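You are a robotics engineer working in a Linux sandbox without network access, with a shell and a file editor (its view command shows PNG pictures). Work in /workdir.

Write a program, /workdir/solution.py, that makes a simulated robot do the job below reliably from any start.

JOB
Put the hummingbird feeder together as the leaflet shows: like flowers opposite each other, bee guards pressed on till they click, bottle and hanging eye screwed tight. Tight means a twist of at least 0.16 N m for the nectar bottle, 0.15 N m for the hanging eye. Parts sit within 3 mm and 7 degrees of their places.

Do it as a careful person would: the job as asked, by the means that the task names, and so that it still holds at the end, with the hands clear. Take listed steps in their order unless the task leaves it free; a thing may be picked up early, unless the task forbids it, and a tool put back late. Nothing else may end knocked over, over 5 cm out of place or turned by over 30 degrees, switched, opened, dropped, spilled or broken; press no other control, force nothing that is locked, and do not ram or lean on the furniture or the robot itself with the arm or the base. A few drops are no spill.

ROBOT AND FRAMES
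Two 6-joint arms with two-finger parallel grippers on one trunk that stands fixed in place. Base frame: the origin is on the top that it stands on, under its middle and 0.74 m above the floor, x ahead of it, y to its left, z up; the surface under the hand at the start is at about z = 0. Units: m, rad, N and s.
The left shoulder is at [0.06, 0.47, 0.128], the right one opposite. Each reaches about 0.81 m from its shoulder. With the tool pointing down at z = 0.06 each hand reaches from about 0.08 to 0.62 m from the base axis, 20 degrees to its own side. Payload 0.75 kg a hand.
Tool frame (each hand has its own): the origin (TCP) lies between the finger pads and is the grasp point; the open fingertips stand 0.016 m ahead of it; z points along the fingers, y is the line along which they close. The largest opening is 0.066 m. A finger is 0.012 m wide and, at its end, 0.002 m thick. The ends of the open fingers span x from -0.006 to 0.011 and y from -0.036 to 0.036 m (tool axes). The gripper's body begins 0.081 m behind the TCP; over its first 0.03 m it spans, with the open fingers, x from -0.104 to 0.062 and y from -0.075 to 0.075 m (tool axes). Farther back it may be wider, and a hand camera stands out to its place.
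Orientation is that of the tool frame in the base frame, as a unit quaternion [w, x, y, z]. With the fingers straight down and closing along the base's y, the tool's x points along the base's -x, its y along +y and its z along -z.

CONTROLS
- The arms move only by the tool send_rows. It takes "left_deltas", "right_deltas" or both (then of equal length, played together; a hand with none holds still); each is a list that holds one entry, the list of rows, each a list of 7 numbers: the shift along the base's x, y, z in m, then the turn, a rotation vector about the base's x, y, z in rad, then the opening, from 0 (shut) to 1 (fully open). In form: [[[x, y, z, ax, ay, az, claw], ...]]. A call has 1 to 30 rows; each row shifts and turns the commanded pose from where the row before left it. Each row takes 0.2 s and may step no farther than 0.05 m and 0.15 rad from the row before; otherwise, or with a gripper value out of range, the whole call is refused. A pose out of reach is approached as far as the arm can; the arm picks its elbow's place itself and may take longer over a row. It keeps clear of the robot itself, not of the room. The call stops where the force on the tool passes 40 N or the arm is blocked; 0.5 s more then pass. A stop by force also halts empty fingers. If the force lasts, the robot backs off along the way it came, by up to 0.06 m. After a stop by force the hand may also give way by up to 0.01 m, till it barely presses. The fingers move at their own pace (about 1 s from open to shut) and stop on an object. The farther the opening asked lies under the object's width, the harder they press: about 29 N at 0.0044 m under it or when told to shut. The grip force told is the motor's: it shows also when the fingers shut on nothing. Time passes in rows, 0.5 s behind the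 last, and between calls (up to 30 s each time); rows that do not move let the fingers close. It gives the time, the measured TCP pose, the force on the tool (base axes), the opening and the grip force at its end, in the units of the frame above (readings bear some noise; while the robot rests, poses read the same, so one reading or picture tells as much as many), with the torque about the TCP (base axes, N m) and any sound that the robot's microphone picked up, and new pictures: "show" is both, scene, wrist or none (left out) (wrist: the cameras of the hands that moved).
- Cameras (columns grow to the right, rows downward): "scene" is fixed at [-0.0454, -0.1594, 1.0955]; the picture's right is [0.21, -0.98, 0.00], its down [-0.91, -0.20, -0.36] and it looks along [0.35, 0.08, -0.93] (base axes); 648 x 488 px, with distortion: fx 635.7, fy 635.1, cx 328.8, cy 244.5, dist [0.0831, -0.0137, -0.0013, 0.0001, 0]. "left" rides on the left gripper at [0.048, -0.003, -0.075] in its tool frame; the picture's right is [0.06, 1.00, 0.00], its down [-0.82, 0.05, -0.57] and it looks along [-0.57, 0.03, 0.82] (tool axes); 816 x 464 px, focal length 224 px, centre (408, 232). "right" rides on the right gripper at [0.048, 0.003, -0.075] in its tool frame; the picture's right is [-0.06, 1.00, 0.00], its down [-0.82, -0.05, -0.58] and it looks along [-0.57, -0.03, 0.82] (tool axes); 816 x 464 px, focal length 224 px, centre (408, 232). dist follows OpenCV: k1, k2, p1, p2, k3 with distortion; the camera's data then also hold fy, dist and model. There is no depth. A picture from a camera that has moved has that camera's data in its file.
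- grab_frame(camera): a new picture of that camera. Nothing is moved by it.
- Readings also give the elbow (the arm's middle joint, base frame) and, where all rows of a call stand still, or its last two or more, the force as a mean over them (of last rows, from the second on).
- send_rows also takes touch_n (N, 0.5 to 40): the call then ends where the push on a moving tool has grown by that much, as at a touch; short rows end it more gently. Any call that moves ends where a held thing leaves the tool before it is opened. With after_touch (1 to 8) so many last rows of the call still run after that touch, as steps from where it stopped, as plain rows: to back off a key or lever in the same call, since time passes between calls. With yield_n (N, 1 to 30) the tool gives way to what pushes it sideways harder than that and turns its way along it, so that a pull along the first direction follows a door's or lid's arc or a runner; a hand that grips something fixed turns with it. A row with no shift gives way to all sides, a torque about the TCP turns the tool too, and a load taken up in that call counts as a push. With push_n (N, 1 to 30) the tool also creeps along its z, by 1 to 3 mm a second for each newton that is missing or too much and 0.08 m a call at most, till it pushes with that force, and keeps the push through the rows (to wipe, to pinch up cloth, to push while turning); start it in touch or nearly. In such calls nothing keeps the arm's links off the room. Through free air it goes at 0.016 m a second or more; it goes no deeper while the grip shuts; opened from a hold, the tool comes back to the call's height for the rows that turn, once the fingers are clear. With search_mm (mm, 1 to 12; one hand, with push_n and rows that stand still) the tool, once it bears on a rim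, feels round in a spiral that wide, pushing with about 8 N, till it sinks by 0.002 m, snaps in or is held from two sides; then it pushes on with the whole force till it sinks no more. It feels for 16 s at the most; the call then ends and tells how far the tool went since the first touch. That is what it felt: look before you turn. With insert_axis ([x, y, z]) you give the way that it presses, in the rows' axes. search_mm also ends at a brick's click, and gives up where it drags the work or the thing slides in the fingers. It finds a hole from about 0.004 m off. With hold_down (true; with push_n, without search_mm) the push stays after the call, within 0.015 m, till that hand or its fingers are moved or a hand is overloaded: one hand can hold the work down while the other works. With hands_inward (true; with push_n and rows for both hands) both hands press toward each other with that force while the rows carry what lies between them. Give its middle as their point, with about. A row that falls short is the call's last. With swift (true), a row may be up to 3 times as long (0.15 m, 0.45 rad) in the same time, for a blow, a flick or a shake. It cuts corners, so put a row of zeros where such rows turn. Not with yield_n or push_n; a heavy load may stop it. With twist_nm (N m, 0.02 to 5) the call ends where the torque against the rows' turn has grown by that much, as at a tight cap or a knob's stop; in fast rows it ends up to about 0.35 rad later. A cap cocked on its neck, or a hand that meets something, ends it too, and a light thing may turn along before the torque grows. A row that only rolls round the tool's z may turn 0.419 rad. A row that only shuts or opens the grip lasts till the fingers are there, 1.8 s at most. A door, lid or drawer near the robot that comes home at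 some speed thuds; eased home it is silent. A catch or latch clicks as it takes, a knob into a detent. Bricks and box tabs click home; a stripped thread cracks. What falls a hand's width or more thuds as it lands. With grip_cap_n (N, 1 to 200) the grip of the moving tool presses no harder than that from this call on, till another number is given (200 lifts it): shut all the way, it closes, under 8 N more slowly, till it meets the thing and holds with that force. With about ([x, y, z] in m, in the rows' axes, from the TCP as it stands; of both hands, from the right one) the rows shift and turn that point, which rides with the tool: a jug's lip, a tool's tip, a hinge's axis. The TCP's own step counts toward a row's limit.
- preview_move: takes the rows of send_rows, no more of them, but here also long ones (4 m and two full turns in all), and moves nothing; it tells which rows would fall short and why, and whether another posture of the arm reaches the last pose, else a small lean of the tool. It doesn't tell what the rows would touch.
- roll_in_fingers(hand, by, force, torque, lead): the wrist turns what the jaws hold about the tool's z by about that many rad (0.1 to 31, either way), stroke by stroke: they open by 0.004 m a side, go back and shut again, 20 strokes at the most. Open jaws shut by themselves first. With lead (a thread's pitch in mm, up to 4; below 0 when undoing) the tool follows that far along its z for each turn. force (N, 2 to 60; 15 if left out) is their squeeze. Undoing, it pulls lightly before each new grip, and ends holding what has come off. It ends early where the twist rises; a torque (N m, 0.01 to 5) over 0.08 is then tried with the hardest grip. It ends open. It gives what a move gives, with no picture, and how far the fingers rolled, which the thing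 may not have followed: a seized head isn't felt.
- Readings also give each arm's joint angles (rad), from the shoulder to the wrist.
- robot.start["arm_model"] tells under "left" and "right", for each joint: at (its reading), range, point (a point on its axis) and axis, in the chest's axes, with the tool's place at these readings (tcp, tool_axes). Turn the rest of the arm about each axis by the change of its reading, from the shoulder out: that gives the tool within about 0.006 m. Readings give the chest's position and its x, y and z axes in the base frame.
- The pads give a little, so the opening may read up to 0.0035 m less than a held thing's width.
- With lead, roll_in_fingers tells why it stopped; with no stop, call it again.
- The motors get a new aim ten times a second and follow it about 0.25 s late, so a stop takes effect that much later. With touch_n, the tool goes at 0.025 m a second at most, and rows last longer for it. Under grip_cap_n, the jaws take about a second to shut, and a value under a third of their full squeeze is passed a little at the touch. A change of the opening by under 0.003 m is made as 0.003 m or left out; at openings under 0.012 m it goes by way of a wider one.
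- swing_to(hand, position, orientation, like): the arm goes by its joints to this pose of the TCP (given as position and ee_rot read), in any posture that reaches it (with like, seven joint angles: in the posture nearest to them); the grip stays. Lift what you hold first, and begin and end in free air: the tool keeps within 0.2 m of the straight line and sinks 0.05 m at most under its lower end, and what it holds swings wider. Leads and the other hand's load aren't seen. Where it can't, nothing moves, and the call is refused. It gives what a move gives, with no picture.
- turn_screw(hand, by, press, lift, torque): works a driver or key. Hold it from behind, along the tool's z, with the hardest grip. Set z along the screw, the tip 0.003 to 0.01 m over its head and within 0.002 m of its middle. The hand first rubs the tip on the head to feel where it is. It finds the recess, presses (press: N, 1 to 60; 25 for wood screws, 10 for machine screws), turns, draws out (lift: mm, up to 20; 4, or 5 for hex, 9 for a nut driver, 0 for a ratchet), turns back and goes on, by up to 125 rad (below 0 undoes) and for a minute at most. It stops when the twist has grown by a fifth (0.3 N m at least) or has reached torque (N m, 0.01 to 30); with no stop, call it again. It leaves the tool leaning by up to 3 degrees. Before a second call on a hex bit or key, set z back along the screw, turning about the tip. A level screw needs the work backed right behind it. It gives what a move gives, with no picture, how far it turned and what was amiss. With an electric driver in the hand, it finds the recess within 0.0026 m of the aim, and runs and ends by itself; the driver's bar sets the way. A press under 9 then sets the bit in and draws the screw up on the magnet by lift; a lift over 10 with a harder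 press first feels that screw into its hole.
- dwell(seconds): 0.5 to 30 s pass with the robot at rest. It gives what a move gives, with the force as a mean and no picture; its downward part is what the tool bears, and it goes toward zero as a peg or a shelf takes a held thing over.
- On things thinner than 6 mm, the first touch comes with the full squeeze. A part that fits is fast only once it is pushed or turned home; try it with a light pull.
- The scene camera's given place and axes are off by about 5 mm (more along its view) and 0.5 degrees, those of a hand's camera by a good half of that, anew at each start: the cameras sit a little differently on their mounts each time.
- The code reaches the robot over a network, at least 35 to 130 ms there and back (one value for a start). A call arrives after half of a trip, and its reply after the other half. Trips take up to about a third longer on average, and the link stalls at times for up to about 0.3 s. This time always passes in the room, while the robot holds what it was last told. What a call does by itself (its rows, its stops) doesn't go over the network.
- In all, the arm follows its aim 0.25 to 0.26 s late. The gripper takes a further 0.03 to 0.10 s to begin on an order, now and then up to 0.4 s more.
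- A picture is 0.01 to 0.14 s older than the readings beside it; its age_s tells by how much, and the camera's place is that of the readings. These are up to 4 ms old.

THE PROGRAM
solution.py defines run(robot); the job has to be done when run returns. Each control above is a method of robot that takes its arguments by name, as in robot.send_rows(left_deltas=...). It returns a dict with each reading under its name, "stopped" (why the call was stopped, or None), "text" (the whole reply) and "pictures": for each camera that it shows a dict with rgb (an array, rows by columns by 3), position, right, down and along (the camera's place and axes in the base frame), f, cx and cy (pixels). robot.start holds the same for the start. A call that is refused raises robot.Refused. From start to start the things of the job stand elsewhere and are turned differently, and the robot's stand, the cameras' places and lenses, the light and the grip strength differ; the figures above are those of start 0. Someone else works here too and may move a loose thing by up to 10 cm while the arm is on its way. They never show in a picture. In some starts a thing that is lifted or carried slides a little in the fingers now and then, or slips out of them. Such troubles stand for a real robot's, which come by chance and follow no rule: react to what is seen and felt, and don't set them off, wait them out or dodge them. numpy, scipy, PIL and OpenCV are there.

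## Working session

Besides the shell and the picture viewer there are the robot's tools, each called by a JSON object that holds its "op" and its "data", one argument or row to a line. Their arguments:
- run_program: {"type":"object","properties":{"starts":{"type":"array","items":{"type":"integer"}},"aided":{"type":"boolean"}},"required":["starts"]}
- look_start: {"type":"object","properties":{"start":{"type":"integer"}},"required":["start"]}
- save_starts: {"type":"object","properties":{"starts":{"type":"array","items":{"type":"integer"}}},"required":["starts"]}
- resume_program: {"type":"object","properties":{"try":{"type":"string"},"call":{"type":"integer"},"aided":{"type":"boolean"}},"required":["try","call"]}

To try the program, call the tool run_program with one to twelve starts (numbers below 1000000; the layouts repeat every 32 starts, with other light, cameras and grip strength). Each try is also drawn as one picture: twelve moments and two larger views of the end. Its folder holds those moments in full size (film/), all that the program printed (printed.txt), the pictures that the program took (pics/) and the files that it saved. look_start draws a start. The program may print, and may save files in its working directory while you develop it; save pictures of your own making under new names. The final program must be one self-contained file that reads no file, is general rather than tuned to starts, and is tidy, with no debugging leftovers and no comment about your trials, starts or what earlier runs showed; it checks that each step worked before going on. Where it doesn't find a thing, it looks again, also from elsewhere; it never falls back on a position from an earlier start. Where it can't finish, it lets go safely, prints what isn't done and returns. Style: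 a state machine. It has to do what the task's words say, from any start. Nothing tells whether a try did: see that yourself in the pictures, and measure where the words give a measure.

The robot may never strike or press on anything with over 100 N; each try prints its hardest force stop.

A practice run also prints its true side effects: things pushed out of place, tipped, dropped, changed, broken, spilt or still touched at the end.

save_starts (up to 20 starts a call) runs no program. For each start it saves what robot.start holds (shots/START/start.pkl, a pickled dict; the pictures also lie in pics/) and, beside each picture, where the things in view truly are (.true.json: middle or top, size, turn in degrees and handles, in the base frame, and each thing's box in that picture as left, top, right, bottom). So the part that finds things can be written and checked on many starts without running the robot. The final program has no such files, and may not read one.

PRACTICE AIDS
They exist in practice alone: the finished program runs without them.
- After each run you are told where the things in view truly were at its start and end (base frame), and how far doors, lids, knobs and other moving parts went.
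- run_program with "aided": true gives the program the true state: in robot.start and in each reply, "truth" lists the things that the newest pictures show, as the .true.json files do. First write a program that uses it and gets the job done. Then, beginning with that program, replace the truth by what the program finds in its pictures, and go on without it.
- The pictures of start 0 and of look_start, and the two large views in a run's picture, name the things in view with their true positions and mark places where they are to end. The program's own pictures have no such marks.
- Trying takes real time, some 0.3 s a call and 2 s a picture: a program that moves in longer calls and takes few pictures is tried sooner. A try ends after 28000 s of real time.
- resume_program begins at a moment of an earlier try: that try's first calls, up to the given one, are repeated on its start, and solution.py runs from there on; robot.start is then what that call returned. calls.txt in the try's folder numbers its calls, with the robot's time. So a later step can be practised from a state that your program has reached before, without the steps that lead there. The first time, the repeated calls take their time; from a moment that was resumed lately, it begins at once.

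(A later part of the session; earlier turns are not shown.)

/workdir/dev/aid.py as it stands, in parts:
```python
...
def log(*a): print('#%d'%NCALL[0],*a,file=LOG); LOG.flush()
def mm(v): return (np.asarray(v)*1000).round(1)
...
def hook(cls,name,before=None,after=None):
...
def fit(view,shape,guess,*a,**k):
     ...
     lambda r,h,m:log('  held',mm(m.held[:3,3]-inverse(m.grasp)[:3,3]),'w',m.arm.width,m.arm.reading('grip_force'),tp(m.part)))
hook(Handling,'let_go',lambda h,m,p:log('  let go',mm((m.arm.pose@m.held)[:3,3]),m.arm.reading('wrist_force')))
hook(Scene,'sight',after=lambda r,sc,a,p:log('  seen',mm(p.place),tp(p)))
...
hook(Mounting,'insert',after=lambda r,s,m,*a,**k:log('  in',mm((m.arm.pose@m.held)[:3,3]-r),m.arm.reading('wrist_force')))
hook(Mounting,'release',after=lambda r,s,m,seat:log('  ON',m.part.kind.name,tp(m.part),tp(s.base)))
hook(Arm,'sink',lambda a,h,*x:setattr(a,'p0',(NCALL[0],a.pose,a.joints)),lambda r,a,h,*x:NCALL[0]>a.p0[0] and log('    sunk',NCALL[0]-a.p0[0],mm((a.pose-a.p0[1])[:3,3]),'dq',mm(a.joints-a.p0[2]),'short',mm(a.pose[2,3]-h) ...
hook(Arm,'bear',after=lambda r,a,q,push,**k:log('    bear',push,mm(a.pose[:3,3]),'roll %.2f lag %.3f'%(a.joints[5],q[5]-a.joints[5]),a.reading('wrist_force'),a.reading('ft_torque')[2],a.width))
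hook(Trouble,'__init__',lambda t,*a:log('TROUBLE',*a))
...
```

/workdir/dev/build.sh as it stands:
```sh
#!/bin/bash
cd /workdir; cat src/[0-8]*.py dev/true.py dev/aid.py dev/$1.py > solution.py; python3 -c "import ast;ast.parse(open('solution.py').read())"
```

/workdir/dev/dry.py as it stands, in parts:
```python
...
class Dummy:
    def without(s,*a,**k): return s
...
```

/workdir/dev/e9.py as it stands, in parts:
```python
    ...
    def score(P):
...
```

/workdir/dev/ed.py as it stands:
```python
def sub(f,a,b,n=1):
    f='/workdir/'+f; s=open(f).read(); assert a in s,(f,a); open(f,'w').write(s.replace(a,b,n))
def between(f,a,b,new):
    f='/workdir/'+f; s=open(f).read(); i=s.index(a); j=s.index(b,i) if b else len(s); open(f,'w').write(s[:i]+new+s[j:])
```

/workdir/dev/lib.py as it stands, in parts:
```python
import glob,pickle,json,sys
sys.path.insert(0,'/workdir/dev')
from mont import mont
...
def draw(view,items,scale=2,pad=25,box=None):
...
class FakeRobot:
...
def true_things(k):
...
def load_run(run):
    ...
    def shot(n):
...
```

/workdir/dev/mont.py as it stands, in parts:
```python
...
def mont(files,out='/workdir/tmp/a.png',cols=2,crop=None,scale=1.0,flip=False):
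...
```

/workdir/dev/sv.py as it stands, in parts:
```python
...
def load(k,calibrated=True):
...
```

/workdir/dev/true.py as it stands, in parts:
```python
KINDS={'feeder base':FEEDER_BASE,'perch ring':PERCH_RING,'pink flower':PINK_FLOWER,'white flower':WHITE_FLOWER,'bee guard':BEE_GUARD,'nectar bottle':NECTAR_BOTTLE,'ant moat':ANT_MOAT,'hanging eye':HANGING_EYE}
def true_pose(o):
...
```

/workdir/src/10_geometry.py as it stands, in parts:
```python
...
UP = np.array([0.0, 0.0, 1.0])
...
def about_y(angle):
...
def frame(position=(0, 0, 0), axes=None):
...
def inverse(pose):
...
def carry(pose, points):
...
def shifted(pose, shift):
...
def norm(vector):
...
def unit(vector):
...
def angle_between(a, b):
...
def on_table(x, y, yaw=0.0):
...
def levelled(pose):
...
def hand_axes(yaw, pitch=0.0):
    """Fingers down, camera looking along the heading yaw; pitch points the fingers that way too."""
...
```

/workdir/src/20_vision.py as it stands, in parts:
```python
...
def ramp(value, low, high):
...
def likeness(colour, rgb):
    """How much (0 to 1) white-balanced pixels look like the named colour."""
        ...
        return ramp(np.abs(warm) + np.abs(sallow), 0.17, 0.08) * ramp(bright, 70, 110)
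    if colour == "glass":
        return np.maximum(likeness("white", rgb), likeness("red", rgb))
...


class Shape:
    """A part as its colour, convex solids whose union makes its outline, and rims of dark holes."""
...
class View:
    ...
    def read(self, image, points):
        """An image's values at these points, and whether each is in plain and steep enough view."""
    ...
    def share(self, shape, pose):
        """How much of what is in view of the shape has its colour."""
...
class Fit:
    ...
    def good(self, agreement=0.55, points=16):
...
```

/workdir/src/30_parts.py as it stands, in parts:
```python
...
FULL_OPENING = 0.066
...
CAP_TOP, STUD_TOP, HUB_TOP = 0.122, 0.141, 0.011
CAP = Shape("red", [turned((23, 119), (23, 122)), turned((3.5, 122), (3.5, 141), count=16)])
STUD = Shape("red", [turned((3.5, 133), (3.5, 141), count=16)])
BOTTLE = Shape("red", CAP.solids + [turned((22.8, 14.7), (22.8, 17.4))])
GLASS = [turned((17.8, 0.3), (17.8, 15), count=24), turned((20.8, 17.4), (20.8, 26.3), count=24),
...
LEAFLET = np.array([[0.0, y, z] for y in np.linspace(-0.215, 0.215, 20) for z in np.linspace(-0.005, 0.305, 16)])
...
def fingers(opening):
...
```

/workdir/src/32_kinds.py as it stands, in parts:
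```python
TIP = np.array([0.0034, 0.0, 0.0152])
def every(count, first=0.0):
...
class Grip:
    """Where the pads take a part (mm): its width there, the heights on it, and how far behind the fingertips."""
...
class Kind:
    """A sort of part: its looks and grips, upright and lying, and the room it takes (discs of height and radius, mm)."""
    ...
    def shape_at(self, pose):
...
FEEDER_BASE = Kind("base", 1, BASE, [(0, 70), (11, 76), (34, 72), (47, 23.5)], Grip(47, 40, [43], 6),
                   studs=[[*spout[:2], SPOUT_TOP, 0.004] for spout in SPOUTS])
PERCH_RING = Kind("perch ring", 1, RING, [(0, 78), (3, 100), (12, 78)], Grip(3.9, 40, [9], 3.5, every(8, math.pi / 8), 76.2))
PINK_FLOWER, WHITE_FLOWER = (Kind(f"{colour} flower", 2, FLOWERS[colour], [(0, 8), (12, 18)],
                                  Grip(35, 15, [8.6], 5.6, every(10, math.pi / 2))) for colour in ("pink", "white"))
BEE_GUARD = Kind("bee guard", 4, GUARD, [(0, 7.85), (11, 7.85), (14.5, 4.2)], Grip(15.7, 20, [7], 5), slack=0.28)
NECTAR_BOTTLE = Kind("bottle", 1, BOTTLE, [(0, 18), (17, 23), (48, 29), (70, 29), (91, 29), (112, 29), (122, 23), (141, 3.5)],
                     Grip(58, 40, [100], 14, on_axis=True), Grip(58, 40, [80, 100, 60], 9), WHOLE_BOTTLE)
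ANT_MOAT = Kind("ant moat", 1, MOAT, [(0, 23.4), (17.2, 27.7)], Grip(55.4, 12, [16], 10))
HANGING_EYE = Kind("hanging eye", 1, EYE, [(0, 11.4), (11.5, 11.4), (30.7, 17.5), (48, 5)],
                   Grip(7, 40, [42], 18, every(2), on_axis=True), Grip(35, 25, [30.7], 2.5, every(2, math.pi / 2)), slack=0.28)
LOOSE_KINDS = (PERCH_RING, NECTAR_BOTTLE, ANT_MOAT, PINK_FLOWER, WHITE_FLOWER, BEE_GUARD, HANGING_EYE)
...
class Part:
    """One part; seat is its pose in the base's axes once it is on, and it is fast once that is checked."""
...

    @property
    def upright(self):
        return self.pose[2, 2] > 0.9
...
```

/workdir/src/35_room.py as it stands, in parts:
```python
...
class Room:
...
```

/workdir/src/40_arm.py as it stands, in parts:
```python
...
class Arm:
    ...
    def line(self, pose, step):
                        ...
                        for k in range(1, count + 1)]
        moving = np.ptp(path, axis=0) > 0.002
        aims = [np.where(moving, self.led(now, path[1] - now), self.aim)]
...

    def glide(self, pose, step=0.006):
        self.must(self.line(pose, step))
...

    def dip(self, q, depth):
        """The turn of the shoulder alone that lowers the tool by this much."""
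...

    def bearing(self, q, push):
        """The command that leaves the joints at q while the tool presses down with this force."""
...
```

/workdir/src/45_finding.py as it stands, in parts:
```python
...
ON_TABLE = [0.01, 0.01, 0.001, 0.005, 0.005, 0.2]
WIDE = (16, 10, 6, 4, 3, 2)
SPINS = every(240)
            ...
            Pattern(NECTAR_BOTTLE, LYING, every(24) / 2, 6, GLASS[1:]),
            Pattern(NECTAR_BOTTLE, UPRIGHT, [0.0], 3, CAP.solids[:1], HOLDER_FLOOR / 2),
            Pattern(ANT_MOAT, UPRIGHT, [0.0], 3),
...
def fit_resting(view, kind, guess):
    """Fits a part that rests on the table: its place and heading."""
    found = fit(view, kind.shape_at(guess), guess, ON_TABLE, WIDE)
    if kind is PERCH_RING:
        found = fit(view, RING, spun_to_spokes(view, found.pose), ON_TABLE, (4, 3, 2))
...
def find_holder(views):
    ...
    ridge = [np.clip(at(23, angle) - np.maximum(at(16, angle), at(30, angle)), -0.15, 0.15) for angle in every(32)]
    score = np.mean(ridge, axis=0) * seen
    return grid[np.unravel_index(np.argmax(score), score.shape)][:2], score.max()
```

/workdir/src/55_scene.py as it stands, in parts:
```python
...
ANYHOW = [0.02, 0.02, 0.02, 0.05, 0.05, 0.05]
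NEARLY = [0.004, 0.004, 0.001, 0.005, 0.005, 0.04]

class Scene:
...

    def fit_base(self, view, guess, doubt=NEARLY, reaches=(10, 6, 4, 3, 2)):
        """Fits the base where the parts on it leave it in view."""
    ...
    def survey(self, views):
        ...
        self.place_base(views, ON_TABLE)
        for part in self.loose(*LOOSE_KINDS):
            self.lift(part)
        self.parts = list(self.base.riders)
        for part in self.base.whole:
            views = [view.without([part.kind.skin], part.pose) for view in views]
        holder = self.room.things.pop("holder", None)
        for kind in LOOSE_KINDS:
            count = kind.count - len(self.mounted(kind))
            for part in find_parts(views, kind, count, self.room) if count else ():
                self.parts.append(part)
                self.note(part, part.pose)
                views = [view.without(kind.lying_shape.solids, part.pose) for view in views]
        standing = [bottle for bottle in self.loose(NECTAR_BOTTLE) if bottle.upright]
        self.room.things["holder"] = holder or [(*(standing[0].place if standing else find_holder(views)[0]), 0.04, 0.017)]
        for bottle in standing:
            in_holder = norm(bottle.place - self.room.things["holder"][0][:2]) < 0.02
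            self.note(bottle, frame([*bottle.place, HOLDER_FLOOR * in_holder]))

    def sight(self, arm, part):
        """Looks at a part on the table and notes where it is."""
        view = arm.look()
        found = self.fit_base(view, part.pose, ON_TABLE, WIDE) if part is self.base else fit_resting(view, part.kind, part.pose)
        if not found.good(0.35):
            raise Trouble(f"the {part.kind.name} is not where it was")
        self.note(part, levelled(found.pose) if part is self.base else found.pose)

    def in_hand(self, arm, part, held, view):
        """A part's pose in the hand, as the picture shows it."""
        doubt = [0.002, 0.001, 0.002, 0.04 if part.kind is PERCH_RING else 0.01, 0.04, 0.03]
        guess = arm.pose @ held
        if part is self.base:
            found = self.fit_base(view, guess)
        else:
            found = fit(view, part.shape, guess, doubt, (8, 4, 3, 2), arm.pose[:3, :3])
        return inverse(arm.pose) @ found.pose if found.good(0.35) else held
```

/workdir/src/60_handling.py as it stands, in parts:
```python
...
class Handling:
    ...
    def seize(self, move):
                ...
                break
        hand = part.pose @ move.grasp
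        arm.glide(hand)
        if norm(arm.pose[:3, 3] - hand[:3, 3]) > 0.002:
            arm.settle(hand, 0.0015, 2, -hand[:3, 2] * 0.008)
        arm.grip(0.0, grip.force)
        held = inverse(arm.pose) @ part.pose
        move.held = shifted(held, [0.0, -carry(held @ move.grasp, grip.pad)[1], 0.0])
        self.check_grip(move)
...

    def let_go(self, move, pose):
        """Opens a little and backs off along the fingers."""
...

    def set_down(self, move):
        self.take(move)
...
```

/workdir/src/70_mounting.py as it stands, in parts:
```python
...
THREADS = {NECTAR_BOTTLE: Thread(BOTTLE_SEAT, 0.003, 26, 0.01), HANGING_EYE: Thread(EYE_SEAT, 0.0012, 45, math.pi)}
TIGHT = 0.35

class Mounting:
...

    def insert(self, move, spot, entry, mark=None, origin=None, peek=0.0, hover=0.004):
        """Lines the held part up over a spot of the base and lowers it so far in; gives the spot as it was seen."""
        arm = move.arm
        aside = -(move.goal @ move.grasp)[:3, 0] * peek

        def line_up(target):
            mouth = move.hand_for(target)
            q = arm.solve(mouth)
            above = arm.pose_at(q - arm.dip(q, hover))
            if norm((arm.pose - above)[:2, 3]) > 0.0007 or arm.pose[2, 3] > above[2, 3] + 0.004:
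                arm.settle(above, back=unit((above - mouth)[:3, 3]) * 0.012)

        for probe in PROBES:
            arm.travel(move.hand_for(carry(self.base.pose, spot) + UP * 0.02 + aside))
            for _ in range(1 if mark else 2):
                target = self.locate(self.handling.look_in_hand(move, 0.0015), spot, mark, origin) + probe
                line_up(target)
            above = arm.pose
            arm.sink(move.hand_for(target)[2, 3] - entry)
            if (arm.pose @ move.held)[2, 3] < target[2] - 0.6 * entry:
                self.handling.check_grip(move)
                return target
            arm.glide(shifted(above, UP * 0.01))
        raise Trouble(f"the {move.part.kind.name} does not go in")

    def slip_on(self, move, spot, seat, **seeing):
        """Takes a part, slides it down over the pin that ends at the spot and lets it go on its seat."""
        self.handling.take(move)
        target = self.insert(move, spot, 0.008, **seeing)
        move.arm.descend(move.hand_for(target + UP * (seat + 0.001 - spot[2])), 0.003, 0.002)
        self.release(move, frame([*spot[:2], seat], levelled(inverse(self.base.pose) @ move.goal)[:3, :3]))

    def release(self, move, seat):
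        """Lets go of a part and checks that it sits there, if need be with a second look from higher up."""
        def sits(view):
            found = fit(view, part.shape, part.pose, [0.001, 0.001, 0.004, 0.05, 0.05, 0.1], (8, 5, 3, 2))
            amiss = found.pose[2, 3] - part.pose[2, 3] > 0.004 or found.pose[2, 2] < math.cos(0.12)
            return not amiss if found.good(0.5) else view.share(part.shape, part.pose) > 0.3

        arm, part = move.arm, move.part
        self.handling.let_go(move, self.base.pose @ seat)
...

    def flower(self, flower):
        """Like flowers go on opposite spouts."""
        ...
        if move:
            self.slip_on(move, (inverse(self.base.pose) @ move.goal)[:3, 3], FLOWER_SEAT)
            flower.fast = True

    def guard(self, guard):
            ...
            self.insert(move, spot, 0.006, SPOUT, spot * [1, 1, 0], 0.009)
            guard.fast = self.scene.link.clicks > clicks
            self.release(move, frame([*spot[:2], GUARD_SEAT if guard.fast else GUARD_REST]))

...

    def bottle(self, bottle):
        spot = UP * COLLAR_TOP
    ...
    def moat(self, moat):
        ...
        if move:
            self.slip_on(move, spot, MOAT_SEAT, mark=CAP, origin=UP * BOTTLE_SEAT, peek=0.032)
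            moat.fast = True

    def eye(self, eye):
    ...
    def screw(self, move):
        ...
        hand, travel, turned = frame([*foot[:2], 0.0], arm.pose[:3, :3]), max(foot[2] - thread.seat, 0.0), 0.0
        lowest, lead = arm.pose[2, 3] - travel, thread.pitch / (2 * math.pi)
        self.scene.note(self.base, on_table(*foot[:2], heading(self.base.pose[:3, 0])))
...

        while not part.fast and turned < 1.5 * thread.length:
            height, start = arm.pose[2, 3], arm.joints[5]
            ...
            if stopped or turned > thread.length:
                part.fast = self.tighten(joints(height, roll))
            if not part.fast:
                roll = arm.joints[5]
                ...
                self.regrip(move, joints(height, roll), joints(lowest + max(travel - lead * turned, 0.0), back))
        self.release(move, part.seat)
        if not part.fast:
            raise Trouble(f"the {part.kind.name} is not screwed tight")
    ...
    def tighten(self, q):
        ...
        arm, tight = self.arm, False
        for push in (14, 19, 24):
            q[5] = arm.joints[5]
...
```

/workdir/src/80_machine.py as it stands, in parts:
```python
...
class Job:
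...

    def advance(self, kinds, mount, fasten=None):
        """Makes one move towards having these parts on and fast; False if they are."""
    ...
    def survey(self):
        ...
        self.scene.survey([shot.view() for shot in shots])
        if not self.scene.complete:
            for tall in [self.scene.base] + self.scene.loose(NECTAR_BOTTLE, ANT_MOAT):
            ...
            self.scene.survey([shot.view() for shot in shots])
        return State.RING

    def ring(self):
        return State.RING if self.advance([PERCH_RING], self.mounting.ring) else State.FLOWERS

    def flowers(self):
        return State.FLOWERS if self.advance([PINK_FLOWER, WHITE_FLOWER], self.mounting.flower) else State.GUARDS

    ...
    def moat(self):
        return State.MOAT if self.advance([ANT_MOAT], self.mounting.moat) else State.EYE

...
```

```bash
cd /workdir; cp -r src tmp/src_020; cat > tmp/p.py <<'E'
import sys; sys.path.insert(0,'/workdir/dev')
from ed import *
A='src/40_arm.py'
between(A,"        moving = np.ptp(path, axis=0) > 0.002","    def glide(",'''        moving, slack = np.ptp(path, axis=0) > 0.002, now + self.lead.mean(axis=0)
        aims = [self.led(now, path[1] - now)] + [self.led(b, b - a) for a, b in zip(path, path[1:])]
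        return self.through([np.where(moving, aim, slack) for aim in aims])

''')
between(A,"    def dip(","    def bearing(",'''    def descend(self, pose, step, slack=0.001, give=0.007):
        """Goes straight down to the pose; where the tool is held up, the command ends about give beyond it."""
        self.must(self.line(pose, step), free=False)
        for extra in np.arange(0.0, give, 0.002):
            if not slack < self.pose[2, 3] - pose[2, 3] < give - extra:
                break
            nudge = SHOULDER * 0.001 / self.drops(self.joints)[1]
            self.must([self.aim + nudge, self.aim + 2 * nudge], free=False)

    def settle(self, pose, within=0.0007, tries=6, back=UP * 0.012, point=(0, 0, 0)):
        """Backs off and comes up to the pose again, each joint from the same side, till a point in the hand lands there."""
        goal = self.solve(pose)
        run = goal - self.solve(shifted(pose, back))
        way = np.where(run < -0.001, -1.0, 1.0)
        run = way * np.maximum(np.abs(run), 0.012)
        for attempt in range(tries):
            aims = [self.led(goal - run, -way)] * 2 + [self.led(goal - run * k / 5, way) for k in range(5, -1, -1)]
            self.must(self.through(aims), free=False)
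            for j in range(6):
                self.learn_lead(j, way[j], 0.5 if attempt else 0.9)
            miss = carry(self.pose, point) - carry(pose, point)
            along = miss @ unit(back)
            if norm(miss - along * unit(back)) < within and abs(along) < 0.002:
                break

''')
K='src/32_kinds.py'
sub(K,"Grip(35, 15,","Grip(35, 25,"); sub(K,"Grip(15.7, 20,","Grip(15.7, 40,"); sub(K,"Grip(55.4, 12,","Grip(55.4, 15,")
sub(K,'Kind("bottle", 1, BOTTLE,','Kind("bottle", 1, CAP,')
S='src/55_scene.py'
between(S,"    def in_hand(",None,'''    def in_hand(self, arm, part, held, view):
        """A part's pose in the hand, as the picture shows it; a small part may have swung about the pads."""
        def fitted(swing):
            guess = arm.pose @ frame(part.grip.pad, about_y(swing)) @ frame(-part.grip.pad) @ held
            return fit(view, shape, guess, doubt, (8, 4, 3, 2), arm.pose[:3, :3])

        doubt = [0.002, 0.001, 0.002, 0.04 if part.kind is PERCH_RING else 0.01, 0.04, 0.03]
        shape = BOTTLE if part.shape is CAP else part.shape
        found = self.fit_base(view, arm.pose @ held) if part is self.base else fitted(0.0)
        if part is not self.base and not found.good(0.6):
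            other = max(map(fitted, SWINGS), key=lambda option: option.agreement)
            found = other if other.good(max(found.agreement + 0.2, 0.6)) else found
        return inverse(arm.pose) @ found.pose if found.good(0.35) else held
''')
sub(S,"NEARLY = [","SWINGS = np.radians([12, -12, 24, -24, 36, -36, 50, -50])\nNEARLY = [")
between(S,"        for part in self.loose(*LOOSE_KINDS):\n            self.lift(part)","    def sight(",'''        for part in self.loose(*LOOSE_KINDS):
            self.lift(part)
        self.parts = []
        for part in self.base.whole:
            views = [view.without([part.kind.skin], part.pose) for view in views]
        holder = self.room.things.pop("holder", None)
        for kind in LOOSE_KINDS:
            doubtful = [part for part in self.mounted(kind) if not part.fast]
            count = kind.count - len(self.mounted(kind)) + len(doubtful)
            for part in find_parts(views, kind, count, self.room) if count else ():
                self.parts.append(part)
                self.note(part, part.pose)
                views = [view.without(kind.lying_shape.solids, part.pose) for view in views]
            if len(self.loose(kind) + self.mounted(kind)) > kind.count:
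                self.base.riders.remove(doubtful[-1])
                self.lift(doubtful[-1])
        self.put_holder(holder[0][:2] if holder else None, views)

    def put_holder(self, place, views):
        """The holder is under a bottle that stands at first; while no bottle is seen, one is allowed for in it."""
        standing = [bottle for bottle in self.loose(NECTAR_BOTTLE) if bottle.upright]
        if place is None:
            place = standing[0].place if standing else find_holder(views)
        self.room.things["holder"] = [(*place, 0.04, 0.15 if self.missing(NECTAR_BOTTLE) else 0.017)]
        for bottle in standing:
            self.note(bottle, frame([*bottle.place, HOLDER_FLOOR * (norm(bottle.place - place) < 0.02)]))

''')
between(S,"    @property\n    def complete(","    def fit_base(",'''    def missing(self, *kinds):
        return sum(kind.count for kind in kinds) - len(self.loose(*kinds) + self.mounted(*kinds))

''')
sub('src/45_finding.py',"score.shape)][:2], score.max()","score.shape)][:2]")
M='src/80_machine.py'
between(M,"        if not self.scene.complete:","        return State.RING\n",'''        for further in (self.scene.overlook_all, self.scene.tour):
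            if self.scene.missing(*LOOSE_KINDS):
                shots += further()
                self.scene.survey([shot.view() for shot in shots])
''')
sub(S,"    def missing(",'''    def overlook_all(self):
        """Pictures from above the things that may hide others."""
        places = [tall.place for tall in [self.base] + self.loose(NECTAR_BOTTLE, ANT_MOAT)] + [self.room.things["holder"][0][:2]]
        return [shot for place in places for shot in self.overlook(place)]

    def missing(''')
sub(M,"def advance(self, kinds, mount, fasten=None):","def advance(self, kinds, mount, fasten):")
sub(M,"self.mounting.ring)","self.mounting.ring, self.mounting.recheck)")
sub(M,"self.mounting.flower)","self.mounting.flower, self.mounting.recheck)")
sub(M,"self.mounting.moat)","self.mounting.moat, self.mounting.recheck)")
H='src/60_handling.py'
between(H,"        hand = part.pose @ move.grasp\n        arm.glide(hand)","        arm.grip(0.0, grip.force)",'''        hand = part.pose @ move.grasp
        back = -hand[:3, 2] * 0.008
        arm.settle(backed(hand, move.overlap - 0.008), 0.0015, 3, back)
        arm.glide(hand, 0.004)
        if norm(arm.pose[:3, 3] - hand[:3, 3]) > 0.003:
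            arm.settle(hand, 0.002, 2, back)
''')
between(H,"    def let_go(","    def set_down(",'''    def slipped(self, move):
        """Whether the held part has swung or slid in the fingers since the last look."""
        before = move.held
        self.look_in_hand(move, 0.0015)
        return angle_between(before[:3, 2], move.held[:3, 2]) > 0.15 or abs(move.held[2, 3] - before[2, 3]) > 0.003

    def let_go(self, move, pose, aside=None):
        """Opens a little, brushes aside if asked to, and backs off along the fingers."""
        arm = move.arm
        arm.grip(arm.width + 0.009)
        self.carrying, arm.load = None, arm.load[:0]
        self.scene.note(move.part, pose)
        if aside is not None:
            arm.glide(shifted(arm.pose, aside), 0.002)
        arm.glide(backed(arm.pose, move.overlap), 0.01)

''')
O='src/70_mounting.py'
between(O,"    def insert(","    def flower(",'''    def insert(self, move, spot, entry, mark=None, origin=None, peek=0.0, hover=0.004):
        """Lines the held part up over a spot of the base and lowers it so far in; gives the spot as it was seen."""
        def off(target):
            return (arm.pose @ move.held)[:3, 3] - target

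        arm = move.arm
        aside = -(move.goal @ move.grasp)[:3, 0] * peek
        for probe in PROBES:
            arm.travel(move.hand_for(carry(self.base.pose, spot) + UP * 0.02 + aside))
            for _ in range(1 if mark else 2):
                target = self.locate(self.handling.look_in_hand(move, 0.0015), spot, mark, origin) + probe
                if norm(off(target)[:2]) > 0.0007 or off(target)[2] > hover + 0.004:
                    arm.settle(move.hand_for(target + UP * hover), point=move.held[:3, 3])
            above = arm.pose
            arm.descend(shifted(above, -UP * (off(target)[2] + entry)), 0.002)
            inside = off(target)[2] < -0.55 * entry
            slipped = self.handling.slipped(move)
            if inside and not slipped:
                return target
            arm.glide(shifted(above, UP * 0.01))
            if slipped:
                raise Trouble(f"the {move.part.kind.name} has slipped in the fingers")
        raise Trouble(f"the {move.part.kind.name} does not go in")

    def slip_on(self, move, spot, seat, **seeing):
        """Takes a part, slides it down over the pin that ends at the spot and lets it go on its seat."""
        self.handling.take(move)
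        target = self.insert(move, spot, 0.007, **seeing)
        move.arm.descend(move.hand_for(target + UP * (seat + 0.001 - spot[2])), 0.003, 0.002)
        self.release(move, frame([*spot[:2], seat], levelled(inverse(self.base.pose) @ move.goal)[:3, :3]), True)

    def sits(self, arm, part):
        view = arm.look()
        found = fit(view, part.shape, part.pose, [0.001, 0.001, 0.004, 0.05, 0.05, 0.1], (8, 5, 3, 2))
        if part.kind is BEE_GUARD:
            return found.good(0.4) or view.share(part.shape, part.pose) > 0.3
        return found.good(0.42) and found.pose[2, 3] - part.pose[2, 3] < 0.004 and found.pose[2, 2] > math.cos(0.12)

    def release(self, move, seat, fast, aside=None):
        """Lets go of a part and checks that it sits there, if need be with a second look from higher up."""
        arm, part = move.arm, move.part
        self.handling.let_go(move, self.base.pose @ seat, aside)
        self.scene.mount(part, seat)
        if not self.sits(arm, part):
            arm.glide(shifted(arm.pose, UP * 0.015), 0.01)
            if not self.sits(arm, part):
                raise Trouble(f"the {part.kind.name} does not sit on its place")
        part.fast = fast

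    def hand_over(self, spot):
        """A pose with the fingertips at a spot of the base and the camera towards the base's middle."""
        top = carry(self.base.pose, spot)
        hands = [frame(top, hand_axes(yaw)) @ frame(-TIP) for yaw in every(24)]
        return max(hands, key=lambda hand: self.handling.comfort(self.arm, hand, 0.0, self.base.whole)
                   + unit(self.base.place - top[:2]) @ hand[:2, 0])

    def recheck(self, part):
        """Looks again at a part that did not seem to sit."""
        self.scene.use(self.arm)
        self.arm.opening = FULL_OPENING
        for height in (0.04, 0.07):
            self.arm.travel(self.hand_over(part.seat[:3, 3] + UP * (height + max(0.04 - part.seat[2, 3], 0.0))))
            if not self.scene.mounted(NECTAR_BOTTLE):
                self.locate(self.arm.look(), UP)
            part.fast = self.sits(self.arm, part)
            if part.fast:
                return
        raise Trouble(f"the {part.kind.name} still does not sit on its place")

    def ring(self, ring):
        """The ring is let go just over the base's shoulder and brushed outwards, so that it cannot stay on it."""
        spot = UP * RING_RELEASE
        move = self.plan(ring, [spot], SMALL_LEANS[:7], self.scene.arms, every(8))
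        if move:
            arm = move.arm
            self.handling.take(move)
            arm.travel(shifted(move.goal @ inverse(move.held), UP * 0.035))
            spin = inverse(levelled(self.base.pose)) @ move.goal
            for height in (0.015, 0.009):
                centre = self.locate(self.handling.look_in_hand(move), spot)
                hand = frame(centre, (self.base.pose @ spin)[:3, :3]) @ inverse(move.held)
                arm.settle(shifted(hand, UP * height), 0.001)
            arm.glide(hand, 0.002)
            self.release(move, frame(UP * RING_SEAT, spin[:3, :3]), True, 0.007 * unit((hand[:3, 3] - centre) * [1, 1, 0]))

''')
sub(O,"FLOWER_SEAT)\n            flower.fast = True\n","FLOWER_SEAT)\n")
sub(O,"peek=0.032)\n            moat.fast = True\n","peek=0.032)\n")
between(O,"            guard.fast = self.scene.link.clicks > clicks\n            self.release","    def bottle(",'''            clicked = self.scene.link.clicks > clicks
            self.release(move, frame([*spot[:2], GUARD_SEAT if clicked else GUARD_REST]), clicked)

    def press(self, guard):
        """Presses a guard with the shut fingertips, harder and harder, till it clicks."""
        arm, spot, clicks = self.arm, guard.seat[:3, 3] + UP * GUARD_HEIGHT, self.scene.link.clicks
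        self.scene.use(arm)
        arm.opening = 0.0
        for probe in PROBES[1:5]:
            hand, top = self.hand_over(spot), carry(self.base.pose, spot)
            arm.travel(shifted(hand, UP * 0.015))
            arm.grip(0.0, 40)
            hand = shifted(hand, self.locate(arm.look(), spot) - top + 0.6 * probe)
            arm.settle(shifted(hand, UP * 0.003), 0.001)
            for push in (4, 10, 15, 20, 25, 29, 33):
                stopped = arm.bear(arm.solve(hand), push)
                guard.fast, sunk = self.scene.link.clicks > clicks, arm.pose[2, 3] < hand[2, 3] - 0.006
                if guard.fast or stopped or sunk:
                    break
            arm.anchor()
            arm.bear(arm.solve(hand), 0)
            arm.glide(shifted(hand, UP * 0.025))
            if guard.fast:
                guard.seat[2, 3] = GUARD_SEAT
                return
            if sunk:
                break
        raise Trouble("a bee guard has not clicked")

''')
sub(O,"        while not part.fast and turned < 1.5 * thread.length:","        while not tight and turned < 1.5 * thread.length:")
sub(O,"        lowest, lead = arm.pose[2, 3] - travel, thread.pitch / (2 * math.pi)","        lowest, lead, tight = arm.pose[2, 3] - travel, thread.pitch / (2 * math.pi), False")
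sub(O,"                part.fast = self.tighten(joints(height, roll))\n            if not part.fast:","                tight = self.tighten(joints(height, roll))\n            if not tight:")
sub(O,"        self.release(move, part.seat)\n        if not part.fast:","        self.release(move, part.seat, tight)\n        if not tight:")
sub(O,"TIGHT = 0.35","TIGHT = 0.33")
sub(O,"for push in (14, 19, 24):","for push in (16, 21, 25):")
D='dev/aid.py'
between(D,"hook(Arm,'sink'","hook(Arm,'bear'","hook(Arm,'descend',lambda a,h,*x:setattr(a,'p0',(NCALL[0],a.pose,a.joints)),lambda r,a,h,*x:log('    down',NCALL[0]-a.p0[0],mm((a.pose-a.p0[1])[:3,3]),'short',mm((a.pose-h)[2,3]),a.reading('wrist_force')[2]))\nhook(Handling,'slipped',lambda h,m:setattr(m,'h0',m.held),lambda r,h,m:log('    slipped',r,mm((m.held-m.h0)[:3,3]),round(math.degrees(angle_between(m.held[:3,2],m.h0[:3,2])))))\n")
sub(D,"after=lambda r,s,m,seat:log('  ON'","after=lambda r,s,m,*a:log('  ON'")
sub(D,"hook(Handling,'let_go',lambda h,m,p:","hook(Handling,'let_go',lambda h,m,*p:")
E
python3 tmp/p.py; grep -n "complete\|\.sink\|borne\|\.dip(" src/*.py dev/dry.py; cat dev/dry.py | head -80
```

```text
# kinematic dry run: perfect arms, no vision
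from lib import *
import lib,time,traceback
class Dummy:
    def without(s,*a,**k): return s
def dry(k,jolt=None,verbose=False):
    job=Job(FakeRobot(k)); sc=job.scene; T=true_things(k); furnish_scene(sc,T); sc.parts.remove(sc.base); job.mounting.base=sc.base; sc.room.things.pop('leaflet',None)
    o=[o for o in T if o['name']=='leaflet']; o=o[0] if o else dict(centre=[.62,0],yaw=-90); y=math.radians(o['yaw']+90)
    sc.room.put_leaflet(on_table(*o['centre'][:2],y)@frame([-.092,0,0])); rng=np.random.default_rng(k+100*(jolt or 0))
    for p in sc.loose(NECTAR_BOTTLE):
        if not p.upright:
            for _ in range(200):
                P=p.kind.resting(p.place,about_z(rng.uniform(0,6.28))@LYING); c=np.array(p.kind.cylinders(P))
                if (sc.room.margin(c[:,:2],[p])-c[:,2]).min()>.002: sc.note(p,P); break
    if jolt:
        p=([sc.base]*4+sc.parts)[rng.integers(4+len(sc.parts))]
        for _ in range(200):
            a=rng.uniform(0,6.28); P=shifted(p.pose,about_z(a)[:,0]*rng.uniform(.05,.1)); c=np.array(p.kind.cylinders(P))
            if (sc.room.margin(c[:,:2],[p])-c[:,2]).min()>.004 and abs(P[1,3])<.53: sc.note(p,P); break
    Q={a:a.solve(a.home) for a in sc.arms}; M=[]; cur=[None]; gaps=[1]
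    for a in sc.arms: a.aim=Q[a]; a.adrift=False; a.lead*=0
    Arm.joints=property(lambda a:Q[a]); Arm.width=property(lambda a:max(a.opening,cur[0].grip.width if cur[0] else 0)); Arm.look=lambda a:Dummy()
    def send(a,aims,free=True,**o):
        for q in aims: assert (q>a.limits[:,0]-.02).all() and (q<a.limits[:,1]+.02).all(),'limit'
        a.aim=Q[a]=aims[-1]; return 'twist' if 'twist_nm' in o and rng.random()<.4 else None
    Arm.send=send; Arm.bearing=lambda a,q,f:(setattr(a.link,'clicks',a.link.clicks+1),q)[1]; Mounting.tighten=lambda s,q:True
    lib.fit=lambda v,s,g,*a,**k:Fit(g,1,200); lib.fit_resting=lambda v,k,g:Fit(g,1,200)
    def take(h,m): cur[0]=m; M.append(m.part.kind.name.split()[-1][:2]+m.arm.side[0].upper()*(m.arm is sc.left)+('%d'%round(math.degrees(angle_between((m.part.pose@m.grasp)[:3,2],-UP)))).lstrip('0')+('^' if not m.part.upright and m.goal[2,2]>.9 else '' if m.goal[2,3]>.02 and m.part.upright else '>')); _take(h,m)
    Handling.take=take
    st=State.RING; t=time.time()
    try:
        while st is not State.FINISH and len(M)<45: st=getattr(job,st.name.lower())()
    except Trouble as e: M.append(f'TROUBLE {e} base {sc.base.place}')
    except AssertionError as e: M.append('ASSERT '+traceback.format_exc()[-600:])
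    return M,time.time()-t,job
_take=Handling.take; _j=Arm.joints; _w=Arm.width
def one(k,j=0):
    Arm.joints,Arm.width=_j,_w
    return dry(k,j)
if __name__=='__main__':
    N=[]
    for j in eval(sys.argv[1]):
      for k in eval(sys.argv[2]):
        M,t,job=one(k,j); N.append(len(M))
        if len(M)>int(sys.argv[3]) or M[-1][:4] in('TROU','ASSE') or not job.scene.mounted(HANGING_EYE): print(k,j,len(M),'%.0fs'%t,' '.join(m for m in M if len(m)>2),flush=True)
    print('moves',np.mean(N),max(N))
```

```bash
cd /workdir; cd dev; export OMP_NUM_THREADS=1; sed -i 's/    def without(s,\*a,\*\*k): return s/    def without(s,*a,**k): return s\n    def share(s,*a): return 1/' dry.py; python3 dry.py [0] [0,3,13,10,17] 0; cat > t.py <<'E'
from lib import *
sc,d,shot=load_run('020_start3')
ns=[n for n in sorted(d['SHOTS']) if n<71]
sc.note(sc.base,on_table(.262,-.036))
import time;t=time.time()
sc.survey([shot(n).view() for n in ns[:12]]); print([(p.kind.name,(p.place*1000).round(),p.upright) for p in sc.parts],sc.room.things['holder'],time.time()-t)
E
python3 t.py; cd ..; bash dev/build.sh full
```

```text
0 0 17 5s riL ba> fl12 flL12> bo30> bo45^ eyL39^
3 0 14 3s riL ba> eyL24^
13 0 15 6s riL ba> bo30^ eyL39^
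10 0 16 5s boL> riL ba12> fl24 bo45^ eyL39^
17 0 17 4s riL fl> mo> ba> bo40^ ey39^
moves 15.8 17
[('perch ring', array([120., 198.]), np.True_), ('ant moat', array([ 424., -421.]), np.True_), ('pink flower', array([ 346., -381.]), np.True_), ('pink flower', array([ 254., -425.]), np.True_), ('white flower', array([ 247., -254.]), np.True_), ('white flower', array([ 161., -227.]), np.True_), ('bee guard', array([ 375., -139.]), np.True_), ('bee guard', array([ 247., -483.]), np.True_), ('bee guard', array([  10., -262.]), np.True_), ('bee guard', array([  -2., -211.]), np.True_), ('hanging eye', array([338., 159.]), np.False_)] [(np.float64(0.4180000000000004), np.float64(0.5660000000000011), 0.04, 0.15)] 13.334646940231323
```

```bash
cd /workdir/dev; cat > t.py <<'E'
from lib import *
sc,d,shot=load_run('020_start3')
ns=[n for n in sorted(d['SHOTS']) if n<71]
V=[shot(n).view() for n in ns[:12]]
sc.room.put_leaflet(find_leaflet(V)); print(sc.room.panel[:3,3])
V=[v.without([LEAFLET],sc.room.panel,4).without(FIXTURE_SOLIDS,np.eye(4)).without([FEEDER_BASE.skin],on_table(.262,-.036)) for v in V]
P=Part(NECTAR_BOTTLE,frame([.369,-.287,.0025]))
for n,v in zip(ns,V):
    f=fit_resting(v,NECTAR_BOTTLE,P.pose); print(n,'%.2f/%d'%(f.agreement,f.points),(f.pose[:3,3]*1000).round(1),v.read(v.hidden,carry(P.pose,NECTAR_BOTTLE.hull))[1].mean(),[((s.pose[:3,3]*1000).round(),round(s.pose[2,2]),round(s.agreement,2),s.points) for s in sightings(v,NECTAR_BOTTLE)])
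print(support(V,P)[0])
E
python3 t.py
```

```text
[ 0.472 -0.02   0.   ]
5 0.00/0 [ 369.  -287.     2.5] 0.0 []
7 0.00/0 [ 369.  -287.     2.5] 0.0 []
9 0.00/0 [ 369.  -287.     2.5] 0.0 []
11 0.00/0 [ 369.  -287.     2.5] 0.15625 []
13 0.91/32 [ 373.9 -286.3    2.5] 0.0625 []
15 0.00/0 [ 369.  -287.     2.5] 0.0 []
18 0.46/61 [ 370.9 -286.8    2.5] 0.546875 [(array([ 489., -218.,   29.]), 0, 0.49, 55), (array([ 623., -230.,   29.]), 0, 0.56, 54)]
20 0.74/88 [ 369.8 -286.3    2.5] 0.84375 []
22 0.36/53 [ 369.9 -286.     2.5] 1.0 [(array([ 651., -227.,   29.]), 0, 0.48, 27)]
24 0.12/95 [ 370.2 -288.5    2.5] 1.0 []
26 0.00/0 [ 369.  -287.     2.5] 0.0 []
28 0.00/0 [ 369.  -287.     2.5] 0.0 []
0.045234345964575595
```

```bash
cd /workdir/dev; cat >> t.py <<'E'
ims=[]
for i in (6,7,8,9):
    v=V[i]; f=fit_resting(v,NECTAR_BOTTLE,P.pose); 
    g=fit(v,CAP,P.pose,[.01,.01,.005,.02,.02,.2],WIDE); print(ns[i],'%.2f/%d'%(g.agreement,g.points),(g.pose[:3,3]*1000).round(1),[(p[:2,3]*1000).round() for p in PATTERNS[2].proposals(v)])
    ims.append(sq(draw(v,[(CAP,f.pose)],4)))
    w=copy.copy(v); w.rgb=np.repeat(likeness('red',v.rgb)[...,None]*255,3,2); w.rgb[v.hidden>0]=[0,0,200]; ims.append(sq(draw(w,[(CAP,g.pose)],4)))
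mont(ims,cols=4)
E
python3 t.py | tail -4
```

```text
18 0.66/61 [ 369.1 -287.7    6.9] []
20 1.00/89 [ 369.8 -287.3    7.3] [array([ 372., -288.])]
22 0.42/53 [ 369.8 -285.9    2. ] []
24 0.98/100 [ 370.  -284.5    8. ] [array([ 372., -291.])]
```

View /workdir/tmp/a.png

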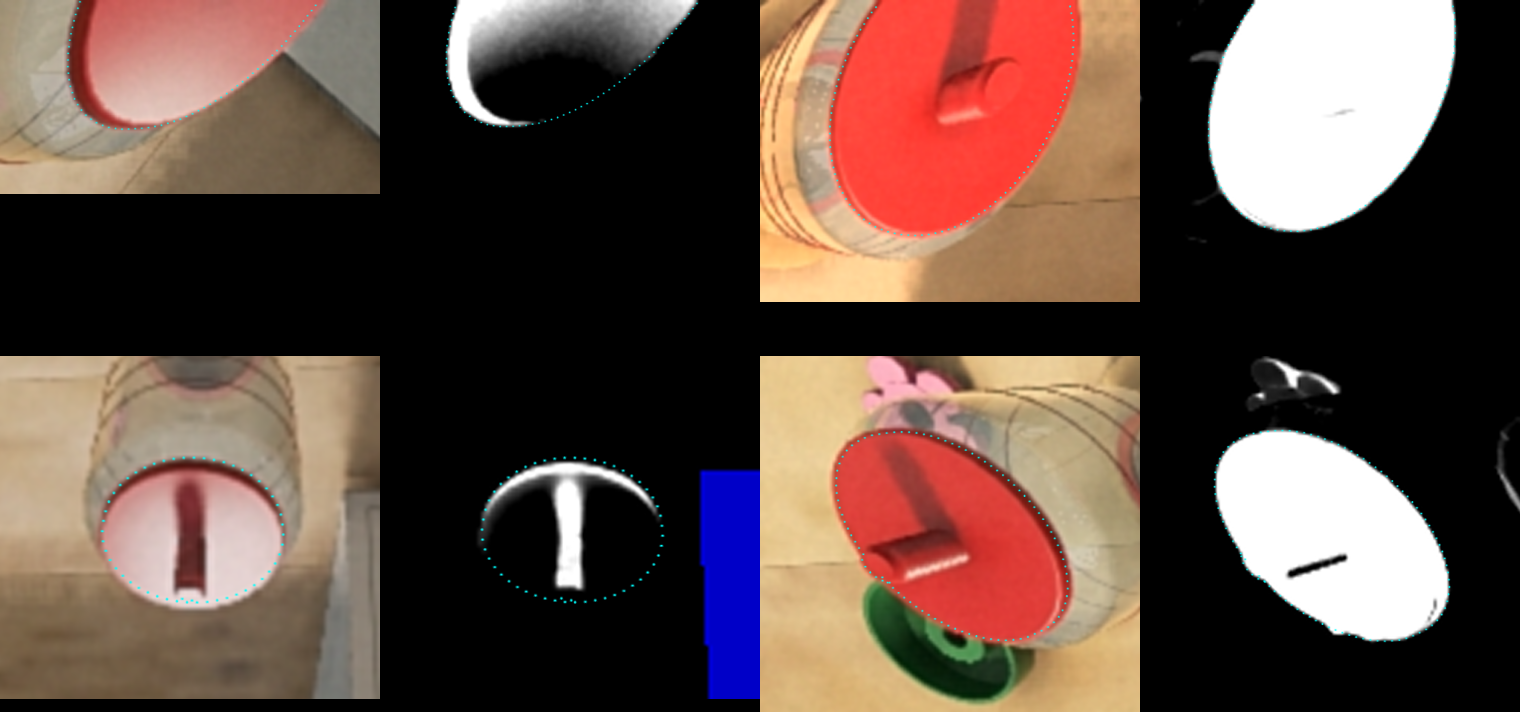

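```bash
cd /workdir; cat > tmp/p.py <<'E'
import sys; sys.path.insert(0,'/workdir/dev')
from ed import *
sub('src/20_vision.py','''    if colour == "glass":''','''    if colour == "glossy red":
        glare = ramp(sallow - 0.15 * warm, 0.05, 0.02) * ramp(bright, 175, 205) * ramp(warm, 0.0, 0.03)
        return np.maximum(likeness("red", rgb), glare)
    if colour == "glass":''')
sub('src/30_parts.py','CAP = Shape("red"','CAP = Shape("glossy red"')
sub('src/30_parts.py','BOTTLE = Shape("red"','BOTTLE = Shape("glossy red"')
sub('src/45_finding.py','''    found = fit(view, kind.shape_at(guess), guess, ON_TABLE, WIDE)
''','''    shape = kind.shape_at(guess)
    found = fit(view, shape, guess, HIGH_UP if shape is CAP else ON_TABLE, WIDE)
''')
sub('src/45_finding.py','WIDE = (','HIGH_UP = [0.01, 0.01, 0.005, 0.005, 0.005, 0.2]\nWIDE = (')
sub('src/45_finding.py','CAP.solids[:1], HOLDER_FLOOR / 2)','CAP.solids[:1], HOLDER_FLOOR)')
E
python3 tmp/p.py; cd dev; sed -i "s/likeness('red'/likeness('glossy red'/" t.py; python3 t.py | tail -13; python3 - <<'E'
from lib import *
H=[o['centre'][:2] for k in range(32) for o in true_things(k) if o['name']=='bottle holder']; print(np.min(H,0),np.max(H,0),len(H))
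E
```

```text
13 1.00/31 [ 373.7 -284.3    2.5] 0.0625 []
15 0.00/0 [ 369.  -287.     2.5] 0.0 []
18 0.92/61 [ 366.4 -288.4    2.5] 0.546875 [(array([ 489., -218.,   29.]), 0, 0.49, 55), (array([ 366., -289.,    5.]), 1, 0.92, 61), (array([ 623., -230.,   29.]), 0, 0.56, 54)]
20 1.00/89 [ 369.8 -287.9    2.5] 0.84375 [(array([ 370., -288.,    5.]), 1, 1.0, 89)]
22 0.81/54 [ 367.4 -285.9    2.5] 1.0 [(array([ 367., -286.,    5.]), 1, 0.8, 55), (array([ 651., -227.,   29.]), 0, 0.48, 27)]
24 0.97/99 [ 369.3 -282.8    2.5] 1.0 [(array([ 369., -283.,    5.]), 1, 0.96, 100)]
26 0.00/0 [ 369.  -287.     2.5] 0.0 []
28 0.00/0 [ 369.  -287.     2.5] 0.0 []
1.4631889164343068
18 0.93/61 [ 368.9 -287.5    7.2] [array([ 370., -292.])]
20 1.00/89 [ 369.8 -287.3    7.3] [array([ 373., -286.]), array([ 346., -367.])]
22 0.78/54 [ 368.7 -285.9    6.6] [array([ 370., -286.])]
24 0.95/99 [ 370.  -284.6    7.9] [array([ 370., -283.])]
[ 0.368 -0.287] [ 0.436 -0.14 ] 32
```

View /workdir/tmp/a.png

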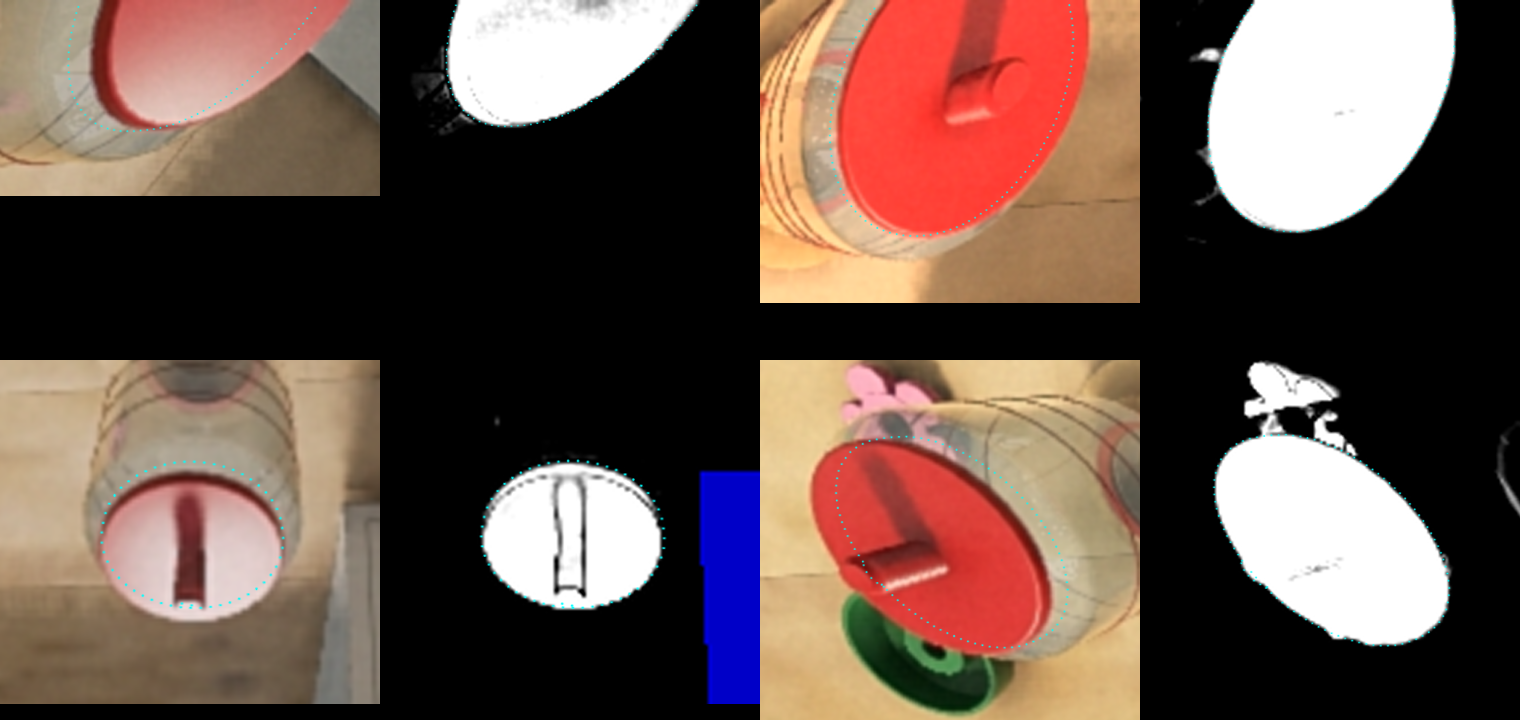

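```bash
cd /workdir; cat > tmp/p.py <<'E'
import sys; sys.path.insert(0,'/workdir/dev')
from ed import *
sub('src/45_finding.py',"np.mean(ridge, axis=0) * seen","np.mean(ridge, axis=0) * cv2.erode(seen.astype(np.uint8), np.ones((31, 31), np.uint8), borderValue=0)")
E
python3 tmp/p.py; cd dev; cat > sv2.py <<'E'
from lib import *
import time
for run in sys.argv[1:]:
    sc,d,shot=load_run(run); ns=sorted(d['SHOTS']); T={}
    first=[n for n in ns[:14] if d['SHOTS'][n]['side']=='left'][:6]+[n for n in ns[:12] if d['SHOTS'][n]['side']=='right'][:6]
    for n in first:
        for o in d['SHOTS'][n]['truth'] or []: T[(o['name'],round(o['centre'][0],2),round(o['centre'][1],2))]=o
    b=[o for o in T.values() if o['name']=='feeder base'][0]; sc.note(sc.base,true_pose(b))
    sc.survey([shot(n).view() for n in first]); out=[]
    for p in sc.parts:
        e=min(norm(p.place-o['centre'][:2]) for o in T.values() if KINDS.get(o['name']) is p.kind)
        if e>.008: out.append((p.kind.name,round(e*1000),p.upright))
    h=[o for o in T.values() if o['name']=='bottle holder'][0]
    print(run,'missing',sc.missing(*LOOSE_KINDS),out,'holder',round(norm(np.array(sc.room.things['holder'][0][:2])-h['centre'][:2])*1000),[p.upright for p in sc.loose(NECTAR_BOTTLE,BEE_GUARD)],flush=True)
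E
export OMP_NUM_THREADS=1; (python3 sv2.py 019_start3 019_start7 019_start13 019_start28 020_start0 & python3 sv2.py 020_start3 020_start7 020_start13 020_start22 020_start28; wait) 2>&1 | sed 's/np.True_/T/g;s/np.False_/F/g'
```

```text
020_start3 missing 0 [] holder 4 [T, T, T, T, T]
019_start3 missing 0 [] holder 4 [T, T, T, T, T]
020_start7 missing 0 [] holder 1 [F, T, T, T, T]
019_start7 missing 0 [] holder 1 [F, T, T, T, T]
020_start13 missing 0 [] holder 2 [F, T, T, T, T]
019_start13 missing 0 [] holder 1 [F, T, T, T, T]
019_start28 missing 0 [] holder 5 [F, T, T, T, T]
020_start22 missing 0 [] holder 4 [F, T, T, T, T]
020_start0 missing 0 [('ant moat', 8, T)] holder 4 [F, T, T, T, T]
020_start28 missing 0 [] holder 5 [F, T, T, T, T]
```

```bash
cd /workdir; bash dev/build.sh full
```

```text
(no output)
```

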